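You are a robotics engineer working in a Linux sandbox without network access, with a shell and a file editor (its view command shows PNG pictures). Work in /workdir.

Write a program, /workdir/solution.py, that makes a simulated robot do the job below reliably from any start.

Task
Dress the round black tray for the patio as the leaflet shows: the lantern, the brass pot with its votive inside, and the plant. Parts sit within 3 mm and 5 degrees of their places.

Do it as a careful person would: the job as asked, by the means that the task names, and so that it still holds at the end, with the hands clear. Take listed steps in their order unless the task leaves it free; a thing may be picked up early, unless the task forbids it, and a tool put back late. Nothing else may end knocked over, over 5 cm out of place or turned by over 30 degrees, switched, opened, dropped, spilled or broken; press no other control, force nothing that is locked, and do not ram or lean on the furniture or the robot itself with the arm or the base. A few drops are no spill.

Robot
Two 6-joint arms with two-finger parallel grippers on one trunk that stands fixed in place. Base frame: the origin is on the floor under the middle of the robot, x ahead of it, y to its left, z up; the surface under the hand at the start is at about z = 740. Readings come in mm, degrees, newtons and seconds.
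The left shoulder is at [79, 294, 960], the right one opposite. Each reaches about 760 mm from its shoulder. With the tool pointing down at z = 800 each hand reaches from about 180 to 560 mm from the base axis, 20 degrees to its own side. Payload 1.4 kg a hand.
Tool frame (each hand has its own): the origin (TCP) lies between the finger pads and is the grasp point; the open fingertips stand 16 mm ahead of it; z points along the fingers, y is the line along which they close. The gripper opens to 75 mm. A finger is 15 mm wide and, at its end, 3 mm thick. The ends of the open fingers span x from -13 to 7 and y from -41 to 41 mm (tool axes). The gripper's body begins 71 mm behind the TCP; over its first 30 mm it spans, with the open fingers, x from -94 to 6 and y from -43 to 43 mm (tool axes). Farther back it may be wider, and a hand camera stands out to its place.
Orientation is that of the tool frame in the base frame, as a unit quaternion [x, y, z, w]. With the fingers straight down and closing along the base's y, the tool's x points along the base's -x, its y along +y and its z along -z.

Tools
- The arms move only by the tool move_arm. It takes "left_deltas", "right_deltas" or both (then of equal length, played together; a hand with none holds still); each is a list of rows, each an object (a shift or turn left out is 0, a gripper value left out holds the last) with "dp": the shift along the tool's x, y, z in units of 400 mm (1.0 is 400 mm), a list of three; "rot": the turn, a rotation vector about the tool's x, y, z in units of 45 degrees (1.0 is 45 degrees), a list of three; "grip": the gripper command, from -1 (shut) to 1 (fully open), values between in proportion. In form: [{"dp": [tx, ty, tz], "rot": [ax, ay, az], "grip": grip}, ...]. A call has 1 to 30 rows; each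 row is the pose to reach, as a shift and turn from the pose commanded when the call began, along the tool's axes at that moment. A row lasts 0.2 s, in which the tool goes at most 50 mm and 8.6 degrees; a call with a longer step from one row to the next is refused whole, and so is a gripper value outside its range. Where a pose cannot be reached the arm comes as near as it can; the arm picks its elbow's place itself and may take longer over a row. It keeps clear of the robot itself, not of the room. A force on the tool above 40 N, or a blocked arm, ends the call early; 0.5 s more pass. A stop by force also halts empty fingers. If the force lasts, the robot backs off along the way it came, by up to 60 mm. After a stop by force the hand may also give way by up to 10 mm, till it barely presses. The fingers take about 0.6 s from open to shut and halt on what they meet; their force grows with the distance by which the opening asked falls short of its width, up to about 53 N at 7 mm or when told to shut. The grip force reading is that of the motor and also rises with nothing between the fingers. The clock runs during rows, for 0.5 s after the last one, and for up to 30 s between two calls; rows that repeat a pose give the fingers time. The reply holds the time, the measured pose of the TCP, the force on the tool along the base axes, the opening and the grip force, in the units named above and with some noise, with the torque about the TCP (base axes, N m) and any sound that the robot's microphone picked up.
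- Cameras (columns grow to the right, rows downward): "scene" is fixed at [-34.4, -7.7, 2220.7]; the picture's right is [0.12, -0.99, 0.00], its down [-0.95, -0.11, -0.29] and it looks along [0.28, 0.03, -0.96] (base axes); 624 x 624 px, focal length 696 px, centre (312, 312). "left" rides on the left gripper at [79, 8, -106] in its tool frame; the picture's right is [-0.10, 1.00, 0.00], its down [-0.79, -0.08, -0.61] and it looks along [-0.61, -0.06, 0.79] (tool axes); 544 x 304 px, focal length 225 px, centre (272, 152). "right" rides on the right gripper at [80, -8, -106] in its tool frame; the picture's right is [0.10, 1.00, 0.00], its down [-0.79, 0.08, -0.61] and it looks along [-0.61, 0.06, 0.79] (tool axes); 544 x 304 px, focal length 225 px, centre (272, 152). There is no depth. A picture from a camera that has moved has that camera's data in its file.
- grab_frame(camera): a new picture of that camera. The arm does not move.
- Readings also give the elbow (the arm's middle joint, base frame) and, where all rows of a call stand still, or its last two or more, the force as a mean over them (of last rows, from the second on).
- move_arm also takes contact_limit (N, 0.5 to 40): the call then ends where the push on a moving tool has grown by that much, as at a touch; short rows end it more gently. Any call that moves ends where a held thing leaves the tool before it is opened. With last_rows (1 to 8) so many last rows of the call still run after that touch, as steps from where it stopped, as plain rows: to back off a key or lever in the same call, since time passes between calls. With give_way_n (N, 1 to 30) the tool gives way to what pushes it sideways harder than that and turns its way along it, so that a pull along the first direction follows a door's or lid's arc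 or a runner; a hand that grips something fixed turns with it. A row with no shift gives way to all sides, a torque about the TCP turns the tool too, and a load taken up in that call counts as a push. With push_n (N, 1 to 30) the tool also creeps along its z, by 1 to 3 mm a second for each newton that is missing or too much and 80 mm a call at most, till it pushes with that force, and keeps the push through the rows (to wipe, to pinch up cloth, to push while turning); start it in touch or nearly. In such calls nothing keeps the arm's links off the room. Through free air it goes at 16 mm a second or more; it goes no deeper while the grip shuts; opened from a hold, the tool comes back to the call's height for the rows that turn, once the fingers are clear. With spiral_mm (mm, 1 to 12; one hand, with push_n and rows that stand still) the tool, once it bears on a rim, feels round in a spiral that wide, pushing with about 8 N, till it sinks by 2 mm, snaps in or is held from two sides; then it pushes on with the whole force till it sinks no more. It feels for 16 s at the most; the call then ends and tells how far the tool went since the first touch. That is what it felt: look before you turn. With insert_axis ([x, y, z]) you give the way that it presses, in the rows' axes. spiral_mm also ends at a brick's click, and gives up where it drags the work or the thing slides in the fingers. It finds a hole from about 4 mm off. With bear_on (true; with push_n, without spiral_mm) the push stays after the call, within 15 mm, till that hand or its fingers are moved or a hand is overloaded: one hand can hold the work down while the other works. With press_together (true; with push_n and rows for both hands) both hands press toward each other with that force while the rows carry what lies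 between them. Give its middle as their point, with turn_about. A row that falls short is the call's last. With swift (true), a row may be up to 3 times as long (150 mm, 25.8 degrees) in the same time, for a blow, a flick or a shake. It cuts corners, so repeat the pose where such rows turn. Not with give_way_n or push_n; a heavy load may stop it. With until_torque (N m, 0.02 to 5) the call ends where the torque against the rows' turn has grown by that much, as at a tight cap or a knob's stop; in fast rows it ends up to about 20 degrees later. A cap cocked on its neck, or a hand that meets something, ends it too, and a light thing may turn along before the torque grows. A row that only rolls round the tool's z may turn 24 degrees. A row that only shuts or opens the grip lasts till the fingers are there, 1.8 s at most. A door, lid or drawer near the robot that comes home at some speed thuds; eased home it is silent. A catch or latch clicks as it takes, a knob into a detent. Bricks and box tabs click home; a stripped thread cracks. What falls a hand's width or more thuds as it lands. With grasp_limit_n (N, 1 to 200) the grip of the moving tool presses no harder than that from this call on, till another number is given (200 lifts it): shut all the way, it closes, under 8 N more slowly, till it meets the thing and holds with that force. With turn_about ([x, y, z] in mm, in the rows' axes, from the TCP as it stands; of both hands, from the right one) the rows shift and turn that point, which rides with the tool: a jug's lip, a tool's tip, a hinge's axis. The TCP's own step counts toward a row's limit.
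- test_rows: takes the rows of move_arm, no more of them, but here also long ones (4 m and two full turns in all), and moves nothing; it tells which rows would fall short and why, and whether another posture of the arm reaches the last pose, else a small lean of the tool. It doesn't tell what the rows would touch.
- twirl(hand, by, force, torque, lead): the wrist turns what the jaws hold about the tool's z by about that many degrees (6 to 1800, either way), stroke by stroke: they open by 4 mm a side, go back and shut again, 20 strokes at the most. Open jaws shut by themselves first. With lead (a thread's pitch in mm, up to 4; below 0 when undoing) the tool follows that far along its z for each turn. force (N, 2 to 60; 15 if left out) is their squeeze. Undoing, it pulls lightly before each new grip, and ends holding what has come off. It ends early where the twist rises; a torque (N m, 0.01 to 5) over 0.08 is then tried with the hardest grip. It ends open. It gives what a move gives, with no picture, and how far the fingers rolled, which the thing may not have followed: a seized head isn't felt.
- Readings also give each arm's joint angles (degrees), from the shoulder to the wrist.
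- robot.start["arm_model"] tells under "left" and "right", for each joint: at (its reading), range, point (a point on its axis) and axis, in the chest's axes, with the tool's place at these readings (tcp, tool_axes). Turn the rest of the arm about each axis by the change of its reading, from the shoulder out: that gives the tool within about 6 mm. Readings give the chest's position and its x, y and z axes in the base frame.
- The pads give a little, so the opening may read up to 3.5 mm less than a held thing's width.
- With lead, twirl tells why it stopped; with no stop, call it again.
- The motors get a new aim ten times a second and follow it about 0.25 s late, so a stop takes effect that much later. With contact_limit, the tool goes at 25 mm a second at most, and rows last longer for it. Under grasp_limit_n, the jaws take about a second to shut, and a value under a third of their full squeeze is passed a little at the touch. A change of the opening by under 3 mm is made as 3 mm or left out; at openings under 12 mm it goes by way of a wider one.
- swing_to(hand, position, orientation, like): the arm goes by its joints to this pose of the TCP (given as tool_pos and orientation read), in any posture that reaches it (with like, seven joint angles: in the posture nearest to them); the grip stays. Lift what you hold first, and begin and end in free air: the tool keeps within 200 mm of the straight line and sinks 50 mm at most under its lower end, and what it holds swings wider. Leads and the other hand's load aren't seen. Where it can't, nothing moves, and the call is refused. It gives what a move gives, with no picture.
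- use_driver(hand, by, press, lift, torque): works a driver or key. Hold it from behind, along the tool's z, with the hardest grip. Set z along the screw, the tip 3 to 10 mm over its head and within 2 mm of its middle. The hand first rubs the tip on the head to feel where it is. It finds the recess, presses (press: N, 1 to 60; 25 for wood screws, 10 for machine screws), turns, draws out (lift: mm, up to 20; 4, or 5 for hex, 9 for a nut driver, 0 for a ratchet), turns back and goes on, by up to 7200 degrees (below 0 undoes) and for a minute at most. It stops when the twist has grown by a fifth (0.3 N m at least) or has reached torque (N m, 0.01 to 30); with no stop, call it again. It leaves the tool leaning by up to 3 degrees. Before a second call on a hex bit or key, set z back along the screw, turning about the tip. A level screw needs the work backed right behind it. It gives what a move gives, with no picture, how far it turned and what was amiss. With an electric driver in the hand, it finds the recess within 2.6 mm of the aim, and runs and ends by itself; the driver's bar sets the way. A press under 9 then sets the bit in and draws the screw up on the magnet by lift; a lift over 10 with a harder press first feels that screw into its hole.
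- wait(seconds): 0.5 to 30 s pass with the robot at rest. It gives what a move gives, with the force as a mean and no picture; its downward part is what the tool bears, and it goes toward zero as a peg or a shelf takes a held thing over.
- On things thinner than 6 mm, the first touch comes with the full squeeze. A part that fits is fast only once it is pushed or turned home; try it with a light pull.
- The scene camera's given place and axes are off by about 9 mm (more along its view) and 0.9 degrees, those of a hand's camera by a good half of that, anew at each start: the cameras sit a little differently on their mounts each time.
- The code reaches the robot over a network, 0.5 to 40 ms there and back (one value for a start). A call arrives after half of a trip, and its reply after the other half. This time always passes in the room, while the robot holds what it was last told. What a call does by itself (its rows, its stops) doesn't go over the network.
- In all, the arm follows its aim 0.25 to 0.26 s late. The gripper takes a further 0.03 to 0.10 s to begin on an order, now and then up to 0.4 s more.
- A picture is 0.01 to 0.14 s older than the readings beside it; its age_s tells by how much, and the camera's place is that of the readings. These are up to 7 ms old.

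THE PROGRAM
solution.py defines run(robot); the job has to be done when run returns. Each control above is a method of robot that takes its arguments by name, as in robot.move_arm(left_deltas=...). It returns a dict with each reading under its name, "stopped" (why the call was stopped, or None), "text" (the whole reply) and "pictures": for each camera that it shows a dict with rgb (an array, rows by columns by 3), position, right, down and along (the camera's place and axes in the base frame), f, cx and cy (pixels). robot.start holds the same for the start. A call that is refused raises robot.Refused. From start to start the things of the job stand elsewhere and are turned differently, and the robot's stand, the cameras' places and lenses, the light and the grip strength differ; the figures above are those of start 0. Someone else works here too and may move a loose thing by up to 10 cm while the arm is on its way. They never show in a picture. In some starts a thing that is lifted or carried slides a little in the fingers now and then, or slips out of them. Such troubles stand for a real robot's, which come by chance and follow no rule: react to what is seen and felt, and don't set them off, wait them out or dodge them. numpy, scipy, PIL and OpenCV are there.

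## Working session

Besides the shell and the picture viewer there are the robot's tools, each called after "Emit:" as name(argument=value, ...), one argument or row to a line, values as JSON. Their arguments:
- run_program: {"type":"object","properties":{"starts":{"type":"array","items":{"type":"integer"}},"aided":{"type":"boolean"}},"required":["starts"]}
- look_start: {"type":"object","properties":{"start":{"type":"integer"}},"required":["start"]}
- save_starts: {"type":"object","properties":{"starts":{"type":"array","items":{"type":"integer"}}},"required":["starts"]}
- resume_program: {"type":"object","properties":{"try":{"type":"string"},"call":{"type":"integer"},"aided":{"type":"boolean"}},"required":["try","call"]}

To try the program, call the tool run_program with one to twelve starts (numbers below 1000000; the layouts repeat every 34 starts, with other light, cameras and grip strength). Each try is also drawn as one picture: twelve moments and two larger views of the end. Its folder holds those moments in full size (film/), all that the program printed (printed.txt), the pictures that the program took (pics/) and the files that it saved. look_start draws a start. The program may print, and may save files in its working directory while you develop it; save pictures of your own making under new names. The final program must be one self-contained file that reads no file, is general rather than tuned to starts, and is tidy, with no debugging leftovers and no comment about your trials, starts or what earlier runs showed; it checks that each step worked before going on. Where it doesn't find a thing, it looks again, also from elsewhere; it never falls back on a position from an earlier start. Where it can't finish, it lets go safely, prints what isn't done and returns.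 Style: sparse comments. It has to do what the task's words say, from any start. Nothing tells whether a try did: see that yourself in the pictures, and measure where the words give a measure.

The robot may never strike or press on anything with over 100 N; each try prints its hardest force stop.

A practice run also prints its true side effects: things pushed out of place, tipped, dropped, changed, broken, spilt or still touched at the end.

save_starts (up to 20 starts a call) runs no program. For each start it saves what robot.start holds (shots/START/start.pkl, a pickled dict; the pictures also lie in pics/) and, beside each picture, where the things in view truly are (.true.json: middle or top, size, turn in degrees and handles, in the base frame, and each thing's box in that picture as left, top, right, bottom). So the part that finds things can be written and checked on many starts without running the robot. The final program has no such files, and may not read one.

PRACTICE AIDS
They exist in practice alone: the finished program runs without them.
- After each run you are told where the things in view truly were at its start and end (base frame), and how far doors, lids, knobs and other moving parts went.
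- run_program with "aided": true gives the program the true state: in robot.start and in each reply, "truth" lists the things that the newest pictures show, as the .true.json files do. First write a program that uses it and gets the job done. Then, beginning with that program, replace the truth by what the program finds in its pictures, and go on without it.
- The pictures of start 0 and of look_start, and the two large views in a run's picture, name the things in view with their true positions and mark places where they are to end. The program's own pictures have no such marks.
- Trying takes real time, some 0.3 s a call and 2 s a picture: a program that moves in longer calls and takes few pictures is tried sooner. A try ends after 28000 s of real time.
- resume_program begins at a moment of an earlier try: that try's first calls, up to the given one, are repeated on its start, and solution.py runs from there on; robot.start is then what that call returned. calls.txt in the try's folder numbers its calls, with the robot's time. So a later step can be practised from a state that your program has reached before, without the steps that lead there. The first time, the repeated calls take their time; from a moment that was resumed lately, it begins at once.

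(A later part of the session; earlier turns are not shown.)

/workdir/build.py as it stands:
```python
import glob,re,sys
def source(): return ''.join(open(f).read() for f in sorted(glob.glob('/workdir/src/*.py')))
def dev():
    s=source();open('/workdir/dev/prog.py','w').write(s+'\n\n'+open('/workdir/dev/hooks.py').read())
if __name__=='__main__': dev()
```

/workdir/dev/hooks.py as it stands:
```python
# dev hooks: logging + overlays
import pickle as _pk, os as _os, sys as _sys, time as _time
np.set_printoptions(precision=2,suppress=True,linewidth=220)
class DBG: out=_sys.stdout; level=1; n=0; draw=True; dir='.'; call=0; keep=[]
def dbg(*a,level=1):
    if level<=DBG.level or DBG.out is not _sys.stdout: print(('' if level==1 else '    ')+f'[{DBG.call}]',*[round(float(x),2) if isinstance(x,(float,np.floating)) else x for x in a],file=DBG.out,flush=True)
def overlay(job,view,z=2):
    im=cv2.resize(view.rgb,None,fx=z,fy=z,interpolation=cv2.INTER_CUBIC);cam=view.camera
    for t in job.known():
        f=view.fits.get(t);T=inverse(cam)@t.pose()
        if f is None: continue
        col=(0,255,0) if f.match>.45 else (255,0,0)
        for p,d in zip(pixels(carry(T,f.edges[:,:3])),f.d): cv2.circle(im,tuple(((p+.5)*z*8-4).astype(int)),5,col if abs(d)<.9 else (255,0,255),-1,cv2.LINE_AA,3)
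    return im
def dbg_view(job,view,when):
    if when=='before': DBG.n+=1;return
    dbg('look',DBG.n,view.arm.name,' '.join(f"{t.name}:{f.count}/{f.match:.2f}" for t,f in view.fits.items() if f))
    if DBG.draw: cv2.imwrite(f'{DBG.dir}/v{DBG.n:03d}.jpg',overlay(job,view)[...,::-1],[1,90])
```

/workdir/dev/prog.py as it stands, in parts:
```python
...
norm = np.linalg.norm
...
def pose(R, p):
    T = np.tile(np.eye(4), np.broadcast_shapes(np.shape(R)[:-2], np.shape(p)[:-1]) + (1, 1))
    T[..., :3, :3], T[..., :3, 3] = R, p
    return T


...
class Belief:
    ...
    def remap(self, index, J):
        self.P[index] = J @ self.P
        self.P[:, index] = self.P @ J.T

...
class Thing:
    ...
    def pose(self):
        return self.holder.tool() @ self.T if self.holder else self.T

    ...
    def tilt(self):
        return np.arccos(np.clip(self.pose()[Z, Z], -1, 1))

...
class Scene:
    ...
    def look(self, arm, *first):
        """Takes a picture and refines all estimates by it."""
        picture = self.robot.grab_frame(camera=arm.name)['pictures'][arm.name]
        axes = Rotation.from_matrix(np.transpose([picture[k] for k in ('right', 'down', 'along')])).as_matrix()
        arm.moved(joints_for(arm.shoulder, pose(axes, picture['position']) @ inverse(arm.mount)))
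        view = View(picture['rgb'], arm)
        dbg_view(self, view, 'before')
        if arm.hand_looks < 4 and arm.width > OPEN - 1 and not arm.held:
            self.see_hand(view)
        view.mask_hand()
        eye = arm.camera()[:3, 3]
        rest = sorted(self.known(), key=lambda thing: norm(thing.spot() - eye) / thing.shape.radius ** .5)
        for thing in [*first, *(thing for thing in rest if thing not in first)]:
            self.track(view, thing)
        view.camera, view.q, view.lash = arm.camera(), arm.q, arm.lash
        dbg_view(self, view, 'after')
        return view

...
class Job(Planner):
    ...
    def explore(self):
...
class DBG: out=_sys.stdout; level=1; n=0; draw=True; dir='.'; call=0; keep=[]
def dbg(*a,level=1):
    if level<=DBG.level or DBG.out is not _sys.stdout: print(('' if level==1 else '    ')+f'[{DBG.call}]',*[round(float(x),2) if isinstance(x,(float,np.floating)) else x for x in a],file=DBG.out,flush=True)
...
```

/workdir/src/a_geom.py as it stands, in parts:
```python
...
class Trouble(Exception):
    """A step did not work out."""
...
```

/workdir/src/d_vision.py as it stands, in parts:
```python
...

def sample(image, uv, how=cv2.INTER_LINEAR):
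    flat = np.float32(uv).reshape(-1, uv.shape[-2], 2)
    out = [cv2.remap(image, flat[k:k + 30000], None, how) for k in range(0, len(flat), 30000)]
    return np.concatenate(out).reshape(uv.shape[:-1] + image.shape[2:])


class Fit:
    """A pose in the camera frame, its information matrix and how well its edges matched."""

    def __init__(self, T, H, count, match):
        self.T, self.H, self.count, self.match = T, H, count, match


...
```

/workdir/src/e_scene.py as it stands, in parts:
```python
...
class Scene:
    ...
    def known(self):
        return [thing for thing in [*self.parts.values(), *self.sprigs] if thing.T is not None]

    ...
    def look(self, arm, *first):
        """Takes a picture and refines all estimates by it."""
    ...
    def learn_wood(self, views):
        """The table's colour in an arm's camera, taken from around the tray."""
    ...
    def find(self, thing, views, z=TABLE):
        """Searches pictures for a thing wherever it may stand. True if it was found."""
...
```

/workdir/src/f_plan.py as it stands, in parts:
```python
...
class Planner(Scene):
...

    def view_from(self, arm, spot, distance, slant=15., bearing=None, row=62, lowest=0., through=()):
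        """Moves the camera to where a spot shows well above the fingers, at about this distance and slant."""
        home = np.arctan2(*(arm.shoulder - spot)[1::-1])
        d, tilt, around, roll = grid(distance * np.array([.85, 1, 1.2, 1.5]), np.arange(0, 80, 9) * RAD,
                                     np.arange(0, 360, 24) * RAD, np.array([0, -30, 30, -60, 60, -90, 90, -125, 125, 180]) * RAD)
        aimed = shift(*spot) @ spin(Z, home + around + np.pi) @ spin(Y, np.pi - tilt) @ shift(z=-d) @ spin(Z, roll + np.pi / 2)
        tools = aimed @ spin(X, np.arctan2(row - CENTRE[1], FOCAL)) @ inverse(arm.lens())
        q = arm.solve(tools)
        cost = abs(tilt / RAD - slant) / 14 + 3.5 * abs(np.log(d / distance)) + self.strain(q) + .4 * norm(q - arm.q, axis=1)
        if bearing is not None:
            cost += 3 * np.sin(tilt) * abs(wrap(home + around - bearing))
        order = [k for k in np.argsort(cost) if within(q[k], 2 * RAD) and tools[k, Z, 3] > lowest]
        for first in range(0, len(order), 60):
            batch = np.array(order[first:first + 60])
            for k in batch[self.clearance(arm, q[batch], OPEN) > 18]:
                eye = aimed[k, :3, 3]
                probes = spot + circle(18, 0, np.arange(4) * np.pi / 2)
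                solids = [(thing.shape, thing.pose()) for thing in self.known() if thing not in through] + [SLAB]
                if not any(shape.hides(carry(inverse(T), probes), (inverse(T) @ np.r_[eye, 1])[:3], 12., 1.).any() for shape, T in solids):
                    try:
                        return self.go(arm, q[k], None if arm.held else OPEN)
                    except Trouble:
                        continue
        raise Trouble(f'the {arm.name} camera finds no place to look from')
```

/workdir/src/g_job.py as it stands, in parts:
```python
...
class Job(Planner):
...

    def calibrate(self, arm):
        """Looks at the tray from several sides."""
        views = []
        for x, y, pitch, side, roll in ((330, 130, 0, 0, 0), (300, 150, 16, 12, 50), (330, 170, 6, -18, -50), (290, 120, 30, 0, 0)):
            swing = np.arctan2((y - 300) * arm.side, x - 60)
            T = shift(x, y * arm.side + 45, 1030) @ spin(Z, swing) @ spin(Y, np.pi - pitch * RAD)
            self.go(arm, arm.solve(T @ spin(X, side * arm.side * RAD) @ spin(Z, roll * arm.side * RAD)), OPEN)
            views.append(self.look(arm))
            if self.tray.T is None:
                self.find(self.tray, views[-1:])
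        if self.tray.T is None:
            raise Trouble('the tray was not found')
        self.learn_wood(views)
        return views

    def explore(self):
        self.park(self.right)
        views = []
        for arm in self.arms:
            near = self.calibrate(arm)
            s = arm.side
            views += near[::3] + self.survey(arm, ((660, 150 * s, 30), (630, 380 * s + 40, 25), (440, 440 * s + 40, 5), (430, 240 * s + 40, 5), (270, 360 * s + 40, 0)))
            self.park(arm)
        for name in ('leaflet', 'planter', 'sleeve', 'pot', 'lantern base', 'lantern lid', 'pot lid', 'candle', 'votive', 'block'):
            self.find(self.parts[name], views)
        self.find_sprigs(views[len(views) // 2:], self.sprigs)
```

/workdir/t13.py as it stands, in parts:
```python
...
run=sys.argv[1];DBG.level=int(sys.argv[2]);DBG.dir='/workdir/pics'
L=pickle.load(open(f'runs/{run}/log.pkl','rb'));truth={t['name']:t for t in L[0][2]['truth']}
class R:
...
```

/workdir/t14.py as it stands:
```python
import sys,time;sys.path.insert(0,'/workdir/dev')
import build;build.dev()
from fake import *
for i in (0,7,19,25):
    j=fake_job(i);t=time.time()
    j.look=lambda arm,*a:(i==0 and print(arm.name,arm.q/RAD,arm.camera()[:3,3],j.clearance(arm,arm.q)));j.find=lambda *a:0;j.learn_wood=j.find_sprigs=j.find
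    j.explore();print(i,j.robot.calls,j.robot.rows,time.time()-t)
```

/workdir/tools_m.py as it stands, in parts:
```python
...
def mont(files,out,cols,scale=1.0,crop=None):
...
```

```bash
cd /workdir && cat tab.py && python tab.py | head -50; ls pics | head -30; cat tools_m.py
```

```text
import json,pickle,numpy as np
for i in range(40):
    s=pickle.load(open(f'shots/{i}/start.pkl','rb'))
    T={}
    for c in ['scene','left','right']:
        for t in json.load(open(f'shots/{i}/pics/000_{c}.true.json'))['things']:
            T[(t['name'],tuple(t['centre']))]=t
    p=s['pictures']['scene']
    o=f"{i} cam{np.round(p['position']).astype(int).tolist()} f{p['f']:.0f} "
    sh={'round tray':'T','lantern base':'B','battery candle':'C','lattice sleeve':'S','lantern lid':'LL','brass pot':'P','scented votive':'V','pot lid':'PL','round planter':'R','sprig block':'K','tray leaflet':'F','boxwood sprig':'s'}
    for (n,c),t in T.items():
        o+=f"{sh.get(n,n)}({c[0]:.0f},{c[1]:.0f}"+(f",{t['foot_top_z'][0]:.0f}" if n=='round tray' else '')+(f",{c[2]:.0f},t{t['tilt']}" if n=='boxwood sprig' and (t['tilt']!=90) else '')+(f",{t['yaw']:.0f}°" if n in('round tray','tray leaflet','boxwood sprig') else '')+") "
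    print(o)
0 cam[-34, -8, 2221] f696 T(345,45,740,-90°) B(237,296) C(556,369) S(396,442) LL(202,462) P(224,-193) V(368,277) PL(239,-432) R(368,-211) s(594,-375,6°) s(574,-221,127°) s(203,-292,39°) s(528,-315,-135°) K(410,-360) F(675,59,-91°) 
1 cam[256, 867, 1437] f680 T(443,54,740,-91°) B(298,307) C(500,277) S(545,404) LL(286,465) P(299,-192) V(427,396) PL(300,-413) R(691,-277) s(446,-246,108°) s(536,-154,-86°) s(430,-465,116°) s(656,-466,-140°) face panel(330,-620) panel rest(330,-620) K(460,-360) 
2 cam[-50, -56, 2241] f666 T(338,-26,740,0°) B(239,254) C(402,330) S(569,349) LL(283,460) P(244,-311) V(376,192) PL(209,-465) R(405,-260) s(568,-281,34°) s(532,-402,-136°) s(334,-510,1°) s(529,-506,-91°) K(410,-410) F(672,-2,-89°) 
3 cam[178, 871, 1468] f567 T(431,102,740,-91°) B(423,347) C(538,384) S(488,506) LL(315,521) P(326,-154) V(649,435) PL(312,-298) R(493,-151) s(773,-304,23°) s(671,-107,765,t89,164°) s(468,-412,-97°) s(326,-405,-15°) face panel(380,-570) panel rest(380,-570) K(510,-310) 
4 cam[233, -48, 1924] f476 T(474,-41,740,-95°) B(351,216) C(460,206) S(662,261) LL(365,397) P(301,-309) V(491,280) PL(332,-474) R(490,-305) s(515,-485,-47°) s(632,-304,-153°) s(690,-458,174°) s(628,-519,-17°) K(507,-465) 
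5 cam[53, -751, 1906] f692 T(433,91,740,-90°) B(356,339) C(496,315) S(576,528) LL(351,501) P(367,-156) V(565,300) PL(349,-294) R(505,-160) s(743,-167,40°) s(664,-319,-68°) s(361,-408,43°) s(612,-155,4°) K(510,-310) 
6 cam[-249, 611, 1946] f784 T(351,7,740,-88°) B(275,256) C(359,456) S(425,356) LL(219,402) P(215,-257) V(541,225) PL(253,-406) R(416,-257) s(300,-510,46°) s(518,-344,51°) s(230,-521,-149°) s(570,-478,104°) K(410,-410) day plate(385,620) time plate(320,645) 
7 cam[130, 10, 1909] f542 T(406,144,740,-90°) B(303,437) C(463,392) S(458,547) LL(311,607) P(284,-117) V(661,447) PL(295,-260) R(446,-103) s(642,-126,-122°) s(590,-331,170°) s(318,-370,126°) s(610,-240,-130°) face panel(330,-520) panel rest(330,-520) K(460,-260) 
8 cam[-428, 1220, 1974] f857 T(347,86,740,-92°) B(265,358) C(425,308) S(447,462) LL(272,527) P(230,-182) V(553,561) PL(254,-366) R(405,-160) s(536,-118,27°) s(534,-339,-142°) s(565,-233,-107°) s(390,-443,-82°) K(404,-342) face panel(280,-570) panel rest(280,-570) 
9 cam[168, 28, 1860] f449 T(418,31,740,-90°) B(364,282) C(469,245) S(668,427) LL(399,444) P(370,-222) V(551,299) PL(306,-354) R(501,-223) s(512,-451,78°) s(352,-455,113°) s(733,-309,13°) s(648,-251,-107°) face panel(380,-620) panel rest(380,-620) letterbox hatch(520,-620) 
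10 cam[101, 689, 2010] f747 T(464,-11,740,-89°) B(399,237) C(572,282) S(503,423) LL(336,417) P(307,-270) V(579,199) PL(363,-401) R(478,-264) s(765,-230,105°) s(649,-483,104°) s(637,-265,-155°) s(375,-508,-63°) face panel(380,-670) panel rest(380,-670) K(510,-410) 
11 cam[-894, -1745, 1649] f857 T(359,-62,740,-88°) B(237,196) C(434,166) S(512,330) LL(341,339) P(270,-310) V(514,151) PL(242,-459) R(405,-310) s(503,-260,17°) s(738,-259,-55°) s(575,-555,-171°) s(466,-558,64°) face panel(280,-720) panel rest(280,-720) K(410,-460) 
12 cam[136, 1160, 1732] f800 T(439,154,740,-86°) B(363,412) C(638,525) S(517,521) LL(327,562) P(325,-109) V(553,368) PL(311,-250) R(491,-116) s(699,-191,-112°) s(377,-375,69°) s(423,-280,169°) s(712,-95,-81°) face panel(380,-520) panel rest(380,-520) K(510,-260) 
13 cam[175, -72, 1877] f517 T(389,90,740,-97°) B(288,352) C(407,317) S(528,412) LL(338,507) P(282,-158) V(599,519) PL(313,-382) R(455,-160) s(624,-167,118°) s(416,-230,779,t69,-107°) s(630,-297,177°) s(558,-374,-3°) face panel(330,-570) panel rest(330,-570) time plate(370,745) 
14 cam[186, 209, 1877] f474 T(414,1,740,-2°) B(285,253) C(407,310) S(619,394) LL(255,411) P(310,-253) V(453,223) PL(293,-404) R(463,-254) s(356,-513,91°) s(703,-391,59°) s(749,-158,152°) s(733,-255,-29°) face panel(330,-670) panel rest(330,-670) K(431,-399) 
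15 cam[71, -30, 1899] f534 T(367,38,740,-93°) B(241,297) C(364,468) S(467,366) LL(253,464) P(261,-212) V(358,275) PL(233,-349) R(405,-210) s(253,-466,-132°) s(639,-348,27°) s(514,-265,-36°) s(414,-444,-74°) face panel(280,-620) panel rest(280,-620) letterbox hatch(420,-620) 
16 cam[201, 231, 1889] f482 T(445,45,740,-90°) B(358,301) C(493,256) S(643,416) LL(336,447) P(331,-191) V(490,343) PL(340,-366) R(499,-214) s(525,-385,-29°) s(653,-201,-143°) s(629,-466,-89°) s(649,-317,53°) face panel(380,-620) panel rest(380,-620) K(510,-360) 
17 cam[-559, 794, 2244] f857 T(362,92,740,2°) B(285,334) C(468,586) S(491,465) LL(291,482) P(233,-153) V(393,323) PL(252,-383) R(405,-160) s(304,-263,-71°) s(558,-167,-112°) s(474,-402,-92°) s(548,-307,-168°) face panel(280,-570) letterbox hatch(420,-570) panel rest(280,-570) 
18 cam[119, -212, 1878] f466 T(434,48,740,-179°) B(312,295) C(488,313) S(526,473) LL(293,465) P(293,-237) V(587,313) PL(330,-366) R(439,-212) s(336,-465,-62°) s(429,-453,46°) s(591,-205,-177°) s(587,-332,-65°) K(460,-360) 
19 cam[-6, 992, 1159] f760 T(376,137,740,-88°) B(227,402) C(364,399) S(416,578) LL(233,547) P(226,-106) V(444,401) PL(251,-259) R(405,-110) s(531,-283,-30°) s(438,-219,815,t2,-94°) s(624,-121,125°) s(434,-372,-86°) face panel(280,-520) panel rest(280,-520) letterbox hatch(420,-520) 
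20 cam[-466, -1999, 1721] f857 T(362,-13,740,-90°) B(286,244) C(425,198) S(529,418) LL(249,397) P(265,-280) V(499,267) PL(227,-450) R(405,-260) s(354,-507,-58°) s(502,-205,170°) s(628,-366,22°) s(550,-493,-90°) K(410,-410) F(677,6,-84°) 
21 cam[-96, 600, 2008] f729 T(445,45,740,-90°) B(378,304) C(532,360) S(512,475) LL(359,450) P(343,-228) V(663,330) PL(310,-430) R(479,-211) s(465,-445,51°) s(700,-225,-14°) s(753,-401,26°) s(670,-452,16°) face panel(380,-620) panel rest(380,-620) K(510,-360) 
22 cam[-591, 1703, 2119] f857 T(395,95,740,-90°) B(282,351) C(408,333) S(529,444) LL(304,525) P(269,-139) V(538,335) PL(286,-390) R(459,-160) s(281,-273,97°) s(672,-179,-113°) s(446,-416,-95°) s(641,-351,98°) face panel(330,-570) panel rest(330,-570) letterbox hatch(470,-570) 
23 cam[23, -924, 1770] f747 T(463,62,740,-90°) B(364,303) C(544,335) S(526,452) LL(373,442) P(341,-204) V(474,274) PL(325,-348) R(496,-187) s(466,-466,83°) s(782,-289,43°) s(354,-462,-47°) s(591,-344,169°) face panel(380,-620) panel rest(380,-620) K(506,-347) 
24 cam[-47, -743, 1970] f750 T(384,57,740,-89°) B(249,302) C(475,307) S(602,412) LL(253,459) P(215,-229) V(401,430) PL(250,-401) R(495,-202) s(392,-274,-94°) s(641,-327,-54°) s(379,-463,-106°) s(386,-193,35°) K(410,-360) letterbox hatch(420,-620) face panel(280,-620) 
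25 cam[18, -14, 1472] f320 T(324,-47,740,-88°) B(245,200) C(499,273) S(385,223) LL(238,359) P(250,-309) V(509,378) PL(244,-523) R(398,-311) s(509,-538,91°) s(601,-423,-64°) s(389,-559,44°) s(507,-294,-129°) F(612,-21,-88°) K(410,-460) 
26 cam[148, 794, 1407] f708 T(436,6,740,-91°) B(356,259) C(529,212) S(537,422) LL(265,407) P(292,-253) V(487,287) PL(292,-486) R(455,-260) s(349,-365,10°) s(681,-311,-120°) s(623,-439,-102°) s(432,-521,-116°) face panel(330,-670) panel rest(330,-670) K(460,-410) 
27 cam[56, 26, 1927] f502 T(338,-65,740,-89°) B(260,207) C(397,214) S(486,364) LL(281,355) P(224,-340) V(444,143) PL(224,-482) R(405,-310) s(413,-504,138°) s(439,-416,815,t4,-77°) s(551,-335,-31°) s(586,-531,-40°) K(407,-466) face panel(280,-720) panel rest(280,-720) 
28 cam[59, 913, 1214] f666 T(364,39,740,-86°) B(277,305) C(489,311) S(402,455) LL(215,443) P(222,-235) V(409,339) PL(220,-398) R(405,-218) s(544,-339,-97°) s(344,-442,-106°) s(445,-473,100°) s(641,-186,-136°) K(418,-353) face panel(280,-620) panel rest(280,-620) 
29 cam[104, 280, 1846] f472 T(324,-9,740,-92°) B(224,245) C(335,305) S(498,379) LL(216,413) P(228,-260) V(519,199) PL(244,-399) R(382,-265) s(269,-519,-110°) s(524,-414,158°) s(493,-207,-174°) s(450,-450,815,t0,-90°) K(410,-410) F(698,6,-94°) 
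30 cam[36, -927, 1140] f599 T(345,45,740,-90°) B(212,311) C(497,429) S(403,307) LL(286,472) P(227,-211) V(553,293) PL(222,-348) R(371,-214) s(344,-355,-32°) s(453,-321,815,t3,-90°) s(386,-467,-55°) s(641,-369,-53°) K(410,-360) F(680,-6,-85°) 
31 cam[78, 289, 1888] f508 T(395,145,740,-90°) B(292,409) C(462,368) S(519,515) LL(314,568) P(303,-122) V(548,399) PL(304,-293) R(453,-120) s(598,-325,-4°) s(636,-223,-135°) s(686,-138,-162°) s(552,-445,10°) face panel(330,-520) panel rest(330,-520) letterbox hatch(470,-520) 
32 cam[124, -259, 1860] f568 T(437,-22,740,92°) B(316,235) C(448,211) S(618,359) LL(324,409) P(293,-275) V(572,194) PL(286,-408) R(452,-271) s(559,-469,-143°) s(700,-347,-56°) s(421,-489,156°) s(280,-508,139°) K(439,-443) F(746,-18,-89°) 
33 cam[125, 824, 1499] f513 T(443,87,740,-91°) B(293,337) C(598,406) S(472,511) LL(278,498) P(283,-163) V(424,315) PL(266,-301) R(450,-167) s(676,-183,162°) s(442,-418,121°) s(420,-263,93°) s(626,-139,-44°) face panel(330,-570) panel rest(330,-570) K(460,-310) 
34 cam[-309, 1874, 2004] f857 T(345,45,740,-90°) B(237,296) C(556,369) S(396,442) LL(202,462) P(224,-193) V(368,277) PL(239,-432) R(368,-211) s(594,-375,6°) s(574,-221,127°) s(203,-292,39°) s(528,-315,-135°) K(410,-360) F(675,59,-91°) 
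35 cam[198, 286, 1878] f567 T(443,54,740,-91°) B(298,307) C(500,277) S(545,404) LL(286,465) P(299,-192) V(426,396) PL(300,-413) R(691,-277) s(447,-246,108°) s(536,-154,-86°) s(430,-465,116°) s(656,-465,-139°) face panel(330,-620) panel rest(330,-620) K(460,-360) 
36 cam[62, 216, 1881] f521 T(338,-26,740,0°) B(239,254) C(402,330) S(569,349) LL(283,460) P(244,-311) V(376,192) PL(209,-465) R(405,-260) s(568,-281,34°) s(532,-402,-136°) s(334,-510,1°) s(529,-506,-91°) K(410,-410) face panel(280,-670) panel rest(280,-670) 
37 cam[118, 555, 1743] f549 T(431,102,740,-91°) B(423,347) C(538,384) S(488,506) LL(315,521) P(326,-154) V(649,435) PL(312,-298) R(493,-151) s(773,-304,23°) s(671,-107,765,t89,164°) s(468,-412,-97°) s(326,-405,-15°) face panel(380,-570) panel rest(380,-570) time plate(420,745) 
38 cam[-218, -1218, 2081] f857 T(474,-41,740,-95°) B(351,216) C(460,206) S(662,261) LL(365,397) P(301,-309) V(491,280) PL(332,-474) R(490,-305) s(515,-485,-47°) s(632,-304,-153°) s(690,-458,174°) s(628,-519,-17°) face panel(380,-720) K(507,-465) panel rest(380,-720) 
39 cam[210, -94, 1870] f549 T(433,90,740,-90°) B(356,339) C(496,315) S(577,528) LL(351,501) P(367,-156) V(565,300) PL(349,-294) R(505,-160) s(743,-167,40°) s(664,-319,-68°) s(361,-408,43°) s(612,-155,4°) face panel(380,-570) panel rest(380,-570) time plate(420,745) 
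a.png
b.png
m0.png
m1.png
v001.jpg
v002.jpg
v003.jpg
v004.jpg
v005.jpg
v006.jpg
v007.jpg
v008.jpg
v009.jpg
v010.jpg
v011.jpg
v012.jpg
v013.jpg
v014.jpg
v015.jpg
v016.jpg
v017.jpg
v018.jpg
v019.jpg
v020.jpg
v021.jpg
v022.jpg
v023.jpg
v024.jpg
v025.jpg
v026.jpg
from PIL import Image
import sys
def mont(files,out,cols,scale=1.0,crop=None):
    ims=[Image.open(f).convert('RGB') for f in files]
    if crop: ims=[i.crop(crop) for i in ims]
    if scale!=1: ims=[i.resize((int(i.width*scale),int(i.height*scale)),Image.LANCZOS) for i in ims]
    w=max(i.width for i in ims);h=max(i.height for i in ims)
    M=Image.new('RGB',(w*cols,h*((len(ims)+cols-1)//cols)))
    for k,i in enumerate(ims): M.paste(i,((k%cols)*w,(k//cols)*h))
    M.save(out)
```

```bash
cd /workdir && python - <<'E'
import re
s=open('src/f_plan.py').read()
s=s.replace("bearing=None, row=62, lowest=0., through=()):","bearing=None, twist=None, row=62, lowest=0., through=()):")
s=s.replace("""        order = [k for k in np.argsort(cost)""","""        if twist is not None:
            cost += 3 * abs(q[:, 5] - twist)
        order = [k for k in np.argsort(cost)""")
open('src/f_plan.py','w').write(s)
s=open('src/g_job.py').read()
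a=s.index("    def calibrate");b=s.index("    def explore")
s=s[:a]+'''    def calibrate(self, arm):
        """Looks at the tray from several sides."""
        views = []
        for slant, twist in ((20, 0), (10, 55), (28, -50)):
            spot = np.array([400, 45 + 40 * arm.side, TABLE]) if self.tray.T is None else self.tray.spot()
            self.view_from(arm, spot, 370, slant, twist=twist * arm.side * RAD, row=95, lowest=975, through=self.known())
            views.append(self.look(arm))
            if self.tray.T is None:
                self.find(self.tray, views[-1:])
        if self.tray.T is None:
            raise Trouble('the tray was not found')
        self.learn_wood(views)
        return views

'''+s[b:]
s=s.replace("near[::3]","near[:1]")
open('src/g_job.py','w').write(s)
E
python t14.py
```

```text
left [-23.54 -14.29 110.97  72.72 -16.27 -15.22] [ 150.51  219.02 1099.2 ] 19.759203671866516
left [-28.97 -36.88 131.17  59.56  -5.12  55.34] [ 216.4   331.41 1053.96] 26.164923290493732
left [ -3.72 -13.87 118.16  70.6  -35.26 -53.52] [ 194.78  179.41 1135.61] 32.29314634635928
left [ -7.04  34.08  62.18  62.37 -10.9  -80.75] [ 481.14  118.58 1096.4 ] 63.1241334314488
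left [ 19.86  24.94  76.01  57.91 -10.82 -79.65] [ 482.88  313.55 1096.4 ] 79.72064179798498
left [ 39.38  11.19  88.34  71.76 -13.38 -99.23] [ 422.07  420.05 1135.07] 90.0283482738202
left [ 18.16  -4.59 107.79  67.18 -18.35 -98.4 ] [ 371.55  257.67 1135.08] 84.07194911282267
left [ 62.79 -19.13 117.2   82.81 -18.2  -93.15] [ 270.  400. 1140.] 25.402797690442526
right [ 8.48 19.02 92.72 79.92 41.41 17.64] [ 275.   -206.41 1099.2 ] 60.68595123606843
right [ 21.81  13.33  87.59  74.05  21.32 -70.04] [ 391.08 -265.56 1053.96] 34.450624841783025
right [29.1   8.6  89.69 75.86 24.89 40.74] [ 216.62 -110.4  1135.61] 19.21580899444662
right [ 7.09 34.11 62.27 62.23 10.89 80.81] [ 481.14 -118.58 1096.4 ] 62.93430292130688
right [-12.03  22.32  79.94  56.66  10.97  79.67] [ 469.68 -254.71 1096.4 ] 85.57026536793433
right [-29.78   5.34  95.34  71.    13.68  98.25] [ 411.34 -344.37 1135.08] 91.24476977333768
right [ -4.82  -2.15 105.7   66.4   18.35  99.81] [ 368.18 -190.35 1135.08] 84.97398487507814
right [-19.13 -29.36 119.97  83.49   6.63  68.8 ] [ 196.37 -220.71 1120.42] 36.90739301063529
0 21 271 2.040910243988037
7 19 237 1.5835185050964355
19 19 232 1.706336259841919
25 21 276 2.344961643218994
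```

```bash
cd /workdir && cat > dev/harness.py <<'E'
import sys,pickle,traceback,time,os,json
import numpy as np
class Proxy:
    def __init__(s,robot,DBG):
        s.r=robot;s.start=robot.start;s.Refused=robot.Refused;s.log=[('start',{},robot.start)];s.D=DBG;s.seen=[];s.note(robot.start)
    def note(s,r):
        new=r.get('truth') or []
        s.seen=[t for t in s.seen if not any(t['name']==x['name'] and ('sprig' != t['name'][-5:] or np.linalg.norm(np.subtract(t['centre'],x['centre']))<25) for x in new)]+list(new)
        s.D.truth=s.seen
    def __getattr__(s,n):
        if n.startswith('__'): raise AttributeError(n)
        def f(**k):
            r=getattr(s.r,n)(**k);s.D.call+=1;s.log.append((n,k,r))
            if n=='grab_frame': s.note(r)
            return r
        return f
def snapshot(job,name):
    r=job.robot;job.robot=None;pickle.dump(job,open(name,'wb'));job.robot=r
def harness(robot,P,body):
    P.DBG.out=open('log.txt','w');r=Proxy(robot,P.DBG);t=time.process_time()
    try: body(r)
    except Exception:
        print(traceback.format_exc()[-600:]);P.dbg(traceback.format_exc())
    P.dbg('END cpu',time.process_time()-t,'calls',P.DBG.call)
    pickle.dump(r.log,open('log.pkl','wb'))
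def report(P,job,truth=None):
    truth=truth or P.DBG.truth
    for t in job.known():
        c=(t.pose()@[0,0,t.shape.height/2,1])[:3] if t.name!='leaflet' else (t.pose()@[96,0,132,1])[:3]
        m=[x for x in truth if x['name'].endswith(t.name)]
        if m:
            x=min(m,key=lambda x:np.linalg.norm(c-x['centre']));z=t.pose()[:3,2]
            yaw=np.arctan2(z[1],z[0]) if t.name=='sprig' else np.arctan2(*t.pose()[1::-1,0])
            P.dbg('REP',t.name,c,'err',c-x['centre'],'tilt',t.tilt()/P.RAD,x['tilt'],'yaw',yaw/P.RAD,x['yaw'])
    P.dbg('unknown',[t.name for t in [*job.parts.values(),*job.sprigs] if t.T is None])
class Replay:
    """replays a logged run, as long as the calls are of the same kind"""
    class Refused(Exception): pass
    def __init__(s,d): s.log=pickle.load(open(d+'/log.pkl','rb'));s.start=s.log[0][2];s.k=0
    def __getattr__(s,n):
        if n.startswith('__'): raise AttributeError(n)
        def f(**k):
            s.k+=1;assert s.log[s.k][0]==n,(s.k,n);return s.log[s.k][2]
        return f
E
cat > solution.py <<'E'
import sys; sys.path.insert(0,'/workdir/dev')
import prog as P, harness as H
def run(robot):
    def body(r):
        job=P.Job(r); job.explore(); H.report(P,job); H.snapshot(job,'job.pkl')
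    H.harness(robot,P,body)
E
python build.py
```

```text
(no output)
```

Emit:
run_program(
  starts=[0,19,13],
  aided=true,
)

```text
start 0: the program ran to its end; ended at 80 s after 38 calls; force stops 0; side effects: none; picture: runs/010_start0/film.png
truly, at the start (base frame, mm): round tray middle [345.0, 45.0, 750.0], turned -90.0 degrees; lantern base middle [237.0, 296.0, 754.0], turned -89.0 degrees; battery candle middle [556.0, 369.0, 785.0], turned -37.0 degrees; lattice sleeve middle [396.0, 442.0, 815.0], turned -142.0 degrees; lantern lid middle [202.0, 462.0, 761.0], turned -90.0 degrees; brass pot middle [224.0, -193.0, 771.0], turned 2.0 degrees; scented votive middle [368.0, 277.0, 762.0], turned 28.0 degrees; pot lid middle [239.0, -432.0, 762.0], turned -163.0 degrees; round planter middle [368.0, -211.0, 789.0], turned -21.0 degrees; boxwood sprig middle [594.0, -375.0, 763.0], turned 6.0 degrees; boxwood sprig middle [574.0, -221.0, 762.0], turned 127.0 degrees; boxwood sprig middle [203.0, -292.0, 762.0], turned 39.0 degrees; boxwood sprig middle [528.0, -315.0, 763.0], turned -135.0 degrees; sprig block middle [410.0, -360.0, 760.0], turned -90.0 degrees; tray leaflet middle [675.0, 59.0, 873.0], turned -91.0 degrees
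truly, at the end (base frame, mm): round tray middle [345.0, 45.0, 750.0], turned -90.0 degrees; lantern base middle [237.0, 296.0, 754.0], turned -89.0 degrees; battery candle middle [556.0, 369.0, 785.0], turned -37.0 degrees; lattice sleeve middle [396.0, 442.0, 815.0], turned -142.0 degrees; lantern lid middle [202.0, 462.0, 761.0], turned -90.0 degrees; brass pot middle [224.0, -193.0, 771.0], turned 2.0 degrees; scented votive middle [368.0, 277.0, 762.0], turned 28.0 degrees; pot lid middle [239.0, -432.0, 762.0], turned -163.0 degrees; round planter middle [368.0, -211.0, 789.0], turned -21.0 degrees; boxwood sprig middle [594.0, -375.0, 763.0], turned 6.0 degrees; boxwood sprig middle [574.0, -221.0, 762.0], turned 127.0 degrees; boxwood sprig middle [203.0, -292.0, 762.0], turned 39.0 degrees; boxwood sprig middle [528.0, -315.0, 763.0], turned -135.0 degrees; face panel middle [280.0, -620.0, 756.0], turned -90.0 degrees; panel rest middle [280.0, -620.0, 746.0], turned -90.0 degrees; time plate middle [320.0, 695.0, 758.0], turned -90.0 degrees
rigs)
    ~~~~~~~~~~~~~~~~^^^^^^^^^^^^^^^^^^^^^^^^^^^^^^^^^^^^^^
  File "/workdir/dev/prog.py", line 1067, in find_sprigs
    value = sample(cv2.blur(green, (7, 7)), pixels(seen))
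  File "/workdir/dev/prog.py", line 643, in sample
    out = [cv2.remap(image, flat[k:k + 30000], None, how) for k in range(0, len(flat), 30000)]
           ~~~~~~~~~^^^^^^^^^^^^^^^^^^^^^^^^^^^^^^^^^^^^^
cv2.error: OpenCV(4.12.0) /io/opencv/modules/imgproc/src/imgwarp.cpp:1713: error: (-215:Assertion failed) dst.cols < SHRT_MAX && dst.rows < SHRT_MAX && src.cols < SHRT_MAX && src.rows < SHRT_MAX in function 'remap'

start 19: the program ran to its end; ended at 77 s after 37 calls; force stops 0; side effects: none; picture: runs/010_start19/film.png
truly, at the start (base frame, mm): round tray middle [376.0, 137.0, 750.0], turned -88.0 degrees; lantern base middle [227.0, 402.0, 754.0], turned -90.0 degrees; battery candle middle [364.0, 399.0, 785.0], turned 84.0 degrees; lattice sleeve middle [416.0, 578.0, 815.0], turned 101.0 degrees; lantern lid middle [233.0, 547.0, 761.0], turned 87.0 degrees; brass pot middle [226.0, -106.0, 771.0], turned -89.0 degrees; scented votive middle [444.0, 401.0, 762.0], turned -76.0 degrees; pot lid middle [251.0, -259.0, 762.0], turned -99.0 degrees; round planter middle [405.0, -110.0, 789.0], turned -90.0 degrees; boxwood sprig middle [531.0, -283.0, 763.0], turned -30.0 degrees; boxwood sprig middle [438.0, -219.0, 815.0], turned -94.0 degrees; boxwood sprig middle [624.0, -121.0, 762.0], turned 125.0 degrees; boxwood sprig middle [434.0, -372.0, 763.0], turned -86.0 degrees; face panel middle [280.0, -520.0, 756.0], turned -90.0 degrees; panel rest middle [280.0, -520.0, 746.0], turned -90.0 degrees; letterbox hatch middle [420.0, -520.0, 753.0], turned -90.0 degrees
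truly, at the end (base frame, mm): round tray middle [376.0, 137.0, 750.0], turned -88.0 degrees; lantern base middle [227.0, 402.0, 754.0], turned -90.0 degrees; battery candle middle [364.0, 399.0, 785.0], turned 84.0 degrees; lattice sleeve middle [416.0, 578.0, 815.0], turned 101.0 degrees; lantern lid middle [233.0, 547.0, 761.0], turned 87.0 degrees; brass pot middle [226.0, -106.0, 771.0], turned -89.0 degrees; scented votive middle [444.0, 401.0, 762.0], turned -76.0 degrees; pot lid middle [251.0, -259.0, 762.0], turned -99.0 degrees; round planter middle [405.0, -110.0, 789.0], turned -90.0 degrees; boxwood sprig middle [531.0, -283.0, 763.0], turned -30.0 degrees; boxwood sprig middle [438.0, -219.0, 815.0], turned -94.0 degrees; boxwood sprig middle [624.0, -121.0, 762.0], turned 125.0 degrees; boxwood sprig middle [434.0, -372.0, 763.0], turned -86.0 degrees; face panel middle [280.0, -520.0, 756.0], turned -90.0 degrees; panel rest middle [280.0, -520.0, 746.0], turned -90.0 degrees; letterbox hatch middle [420.0, -520.0, 753.0], turned -90.0 degrees
rigs)
    ~~~~~~~~~~~~~~~~^^^^^^^^^^^^^^^^^^^^^^^^^^^^^^^^^^^^^^
  File "/workdir/dev/prog.py", line 1067, in find_sprigs
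    value = sample(cv2.blur(green, (7, 7)), pixels(seen))
  File "/workdir/dev/prog.py", line 643, in sample
    out = [cv2.remap(image, flat[k:k + 30000], None, how) for k in range(0, len(flat), 30000)]
           ~~~~~~~~~^^^^^^^^^^^^^^^^^^^^^^^^^^^^^^^^^^^^^
cv2.error: OpenCV(4.12.0) /io/opencv/modules/imgproc/src/imgwarp.cpp:1713: error: (-215:Assertion failed) dst.cols < SHRT_MAX && dst.rows < SHRT_MAX && src.cols < SHRT_MAX && src.rows < SHRT_MAX in function 'remap'

start 13: the program ran to its end; ended at 73 s after 36 calls; force stops 0; side effects: none; picture: runs/010_start13/film.png
truly, at the start (base frame, mm): round tray middle [389.0, 90.0, 750.0], turned -97.0 degrees; lantern base middle [288.0, 352.0, 754.0], turned -93.0 degrees; battery candle middle [407.0, 317.0, 785.0], turned -124.0 degrees; lattice sleeve middle [528.0, 412.0, 815.0], turned 17.0 degrees; lantern lid middle [338.0, 507.0, 761.0], turned 27.0 degrees; brass pot middle [282.0, -158.0, 771.0], turned -90.0 degrees; scented votive middle [599.0, 519.0, 762.0], turned 94.0 degrees; pot lid middle [313.0, -382.0, 762.0], turned 172.0 degrees; round planter middle [455.0, -160.0, 789.0], turned -90.0 degrees; boxwood sprig middle [624.0, -167.0, 762.0], turned 118.0 degrees; boxwood sprig middle [416.0, -230.0, 779.0], turned -107.0 degrees; boxwood sprig middle [630.0, -297.0, 762.0], turned 177.0 degrees; boxwood sprig middle [558.0, -374.0, 762.0], turned -3.0 degrees; face panel middle [330.0, -570.0, 756.0], turned -90.0 degrees; panel rest middle [330.0, -570.0, 746.0], turned -90.0 degrees; time plate middle [370.0, 745.0, 758.0], turned -90.0 degrees
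truly, at the end (base frame, mm): round tray middle [389.0, 90.0, 750.0], turned -97.0 degrees; lantern base middle [288.0, 352.0, 754.0], turned -93.0 degrees; battery candle middle [407.0, 317.0, 785.0], turned -124.0 degrees; lattice sleeve middle [528.0, 412.0, 815.0], turned 17.0 degrees; lantern lid middle [338.0, 507.0, 761.0], turned 27.0 degrees; brass pot middle [282.0, -158.0, 771.0], turned -90.0 degrees; scented votive middle [599.0, 519.0, 762.0], turned 94.0 degrees; pot lid middle [313.0, -382.0, 762.0], turned 172.0 degrees; round planter middle [455.0, -160.0, 789.0], turned -90.0 degrees; boxwood sprig middle [624.0, -167.0, 762.0], turned 118.0 degrees; boxwood sprig middle [416.0, -230.0, 779.0], turned -107.0 degrees; boxwood sprig middle [630.0, -297.0, 762.0], turned 177.0 degrees; boxwood sprig middle [558.0, -374.0, 762.0], turned -3.0 degrees; face panel middle [330.0, -570.0, 756.0], turned -90.0 degrees; panel rest middle [330.0, -570.0, 746.0], turned -90.0 degrees; time plate middle [370.0, 745.0, 758.0], turned -90.0 degrees
rigs)
    ~~~~~~~~~~~~~~~~^^^^^^^^^^^^^^^^^^^^^^^^^^^^^^^^^^^^^^
  File "/workdir/dev/prog.py", line 1067, in find_sprigs
    value = sample(cv2.blur(green, (7, 7)), pixels(seen))
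  File "/workdir/dev/prog.py", line 643, in sample
    out = [cv2.remap(image, flat[k:k + 30000], None, how) for k in range(0, len(flat), 30000)]
           ~~~~~~~~~^^^^^^^^^^^^^^^^^^^^^^^^^^^^^^^^^^^^^
cv2.error: OpenCV(4.12.0) /io/opencv/modules/imgproc/src/imgwarp.cpp:1713: error: (-215:Assertion failed) dst.cols < SHRT_MAX && dst.rows < SHRT_MAX && src.cols < SHRT_MAX && src.rows < SHRT_MAX in function 'remap'
```

```bash
cd /workdir && python - <<'E'
s=open('src/d_vision.py').read()
a=s.index("def sample");b=s.index("class Fit")
s=s[:a]+'''def sample(image, uv, how=cv2.INTER_LINEAR):
    count = uv.size // 2
    flat = np.zeros((count // 256 + 1, 256, 2), np.float32)
    flat.reshape(-1, 2)[:count] = uv.reshape(-1, 2)
    return cv2.remap(image, flat, None, how).reshape(flat.size // 2, -1)[:count].reshape(uv.shape[:-1] + image.shape[2:])


'''+s[b:]
open('src/d_vision.py','w').write(s)
E
cat > rp.py <<'E'
import sys,time;sys.path.insert(0,'/workdir/dev')
import build;build.dev()
import prog as P,harness as H
P.DBG.dir='pics';P.DBG.level=int(sys.argv[2]) if len(sys.argv)>2 else 1
r=H.Proxy(H.Replay('runs/'+sys.argv[1]),P.DBG);t=time.time()
job=P.Job(r);job.explore();H.report(P,job);print(time.time()-t)
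E
python rp.py 010_start0 2>&1 | cut -c1-200; grep play runs/010_start0/log.txt | head -8
```

```text
[4] hand left (175, np.float64(0.97))
[4] look 1 left 
[4] find tray [356.23  44.32 740.  ] 0.93
[7] hand left (174, np.float64(0.95))
[7] look 2 left tray:200/0.99
[10] hand left (174, np.float64(0.78))
[10] look 3 left tray:199/0.99
[12] hand left (174, np.float64(0.95))
[12] look 4 left 
[14] look 5 left 
[16] look 6 left 
[18] look 7 left tray:26/0.92
[20] look 8 left 
[23] hand right (172, np.float64(0.89))
[23] look 9 right tray:204/1.00
[25] hand right (172, np.float64(0.83))
[25] look 10 right tray:201/0.97
[27] hand right (172, np.float64(0.77))
[27] look 11 right tray:156/1.00
[29] hand right (172, np.float64(0.97))
[29] look 12 right 
[31] look 13 right 
[33] look 14 right 
[35] look 15 right tray:18/1.00
[37] look 16 right 
[38] find leaflet [583.52  59.84 740.01] 0.95
[38] find planter [ 370.09 -211.36  740.02] 0.89
[38] find sleeve False 0.5
[38] find pot [ 226.54 -193.07  740.01] 0.86
[38] find lantern base [240.69 295.46 740.01] 0.92
[38] find lantern lid [205.69 462.32 739.99] 0.89
[38] find pot lid [ 240.87 -431.86  739.99] 0.87
[38] find candle [559.97 368.15 739.99] 0.9
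[38] find votive False 0.5
[38] find block [ 412.19 -361.02  739.92] 0.77
[38] sprig [ 581.8  -220.02  761.31] [ 0.8   0.6  -0.01] 0.91
[38] sprig [ 529.25 -312.53  760.93] [-0.69  0.72  0.  ] 0.96
[38] sprig [ 600.4  -384.03  789.64] [-0.38  0.72  0.59] 0.86
[38] sprig [ 207.68 -292.6   761.67] [ 0.63 -0.77 -0.01] 0.83
[38] REP tray [348.67  45.7  749.72] err [ 3.67  0.7  -0.28] tilt 0.03 0 yaw -0.07 -90.0
[38] REP lantern base [240.42 296.28 753.78] err [ 3.42  0.28 -0.22] tilt 0.01 0 yaw 0.02 -89.0
[38] REP candle [558.94 369.63 784.99] err [ 2.94  0.63 -0.01] tilt 0.03 0 yaw 0.63 -37.0
[38] REP lantern lid [204.95 462.8  761.24] err [2.95 0.8  0.24] tilt 0.02 0 yaw 0.0 -90.0
[38] REP pot [ 227.61 -192.13  770.78] err [ 3.61  0.87 -0.22] tilt 0.03 0 yaw 0.06 2.0
[38] REP pot lid [ 241.49 -431.43  762.25] err [2.49 0.57 0.25] tilt 0.04 0 yaw -0.01 -163.0
[38] REP planter [ 370.65 -210.38  788.57] err [ 2.65  0.62 -0.43] tilt 0.03 0 yaw 69.5 -21.0
[38] REP block [ 413.13 -359.72  759.91] err [ 3.13  0.28 -0.09] tilt 0.03 0 yaw -0.17 -90.0
[38] REP leaflet [679.87  59.43 871.96] err [ 4.87  0.43 -1.04] tilt 0.11 0 yaw -1.22 -91.0
[38] REP sprig [ 578.56 -221.96  760.37] err [ 4.56 -0.96 -1.63] tilt 91.89 90 yaw 35.82 127.0
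[38] REP sprig [ 530.86 -314.98  763.98] err [2.86 0.02 0.98] tilt 89.71 90 yaw 134.43 -135.0
[38] REP sprig [ 599.68 -388.74  789.83] err [  5.68 -13.74  26.83] tilt 54.53 90 yaw 118.56 6.0
[38] REP sprig [ 207.88 -292.83  763.6 ] err [ 4.88 -0.83  1.6 ] tilt 89.52 90 yaw -51.45 39.0
[38] unknown ['sleeve', 'votive']
28.762561082839966
    [2] play r 32 q [-71.9  -4.9  95.   80.    0.3  -0.2] err [ 0.1  0.1  0.  -0.   0.3 -0.2] way [-1 -1  1 -1  1 -1]
    [3] play l 9 q [-15.52 -10.22 108.01  71.62 -15.42 -16.3 ] err [-0.19  0.16 -0.02  0.21  0.46  0.22] way [ 1 -1  1  1 -1  1]
    [6] play l 33 q [-29.06 -33.01 130.59  56.61  -4.07  52.7 ] err [ 0.26  0.31 -0.37  0.3  -0.07 -1.33] way [-1 -1  1 -1  1 -1]
    [9] play l 36 q [  7.9    4.11 111.78  74.48 -42.71 -48.81] err [-0.36  0.24 -0.37  0.11  0.04  0.31] way [ 1  1 -1  1 -1 -1]
    [11] play l 11 q [  3.6   20.7   74.34  63.04 -22.3  -49.09] err [ 0.26 -0.36  0.31 -0.33 -0.27  0.02] way [-1  1 -1 -1  1  1]
    [13] play l 14 q [ 33.02  16.93  78.98  63.86 -25.19 -76.21] err [-0.04 -0.03  0.02 -0.47  0.18 -0.03] way [ 1  1 -1 -1 -1 -1]
    [15] play l 9 q [ 51.23  18.71  84.83  74.72 -22.82 -81.3 ] err [-0.16 -0.1   0.06  0.06  0.16  0.09] way [ 1  1  1  1  1 -1]
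    [17] play l 9 q [ 26.78   9.31  97.21  74.   -23.6  -77.8 ] err [ 0.33  0.08 -0.05  0.23 -0.36 -0.27] way [-1 -1  1 -1 -1 -1]
```

```bash
cd /workdir && sed -i 's/np.cos(t\[.tilt.\]\*RAD),t\[.yaw.\]\*RAD)/np.cos(t["tilt"]*RAD),(t["yaw"]-90)*RAD)/' dev/fake.py && grep -n 'yaw"\]-90' dev/fake.py | wc -l; python - <<'E'
from tools_m import mont
import glob
f=sorted(glob.glob('runs/010_start0/pics/0*_left.png'))[1:]+sorted(glob.glob('runs/010_start0/pics/0*_right.png'))[1:]
mont(f[0:1]+f[3:9]+f[11:],'pics/a.png',3)
E
```

```text
1
```

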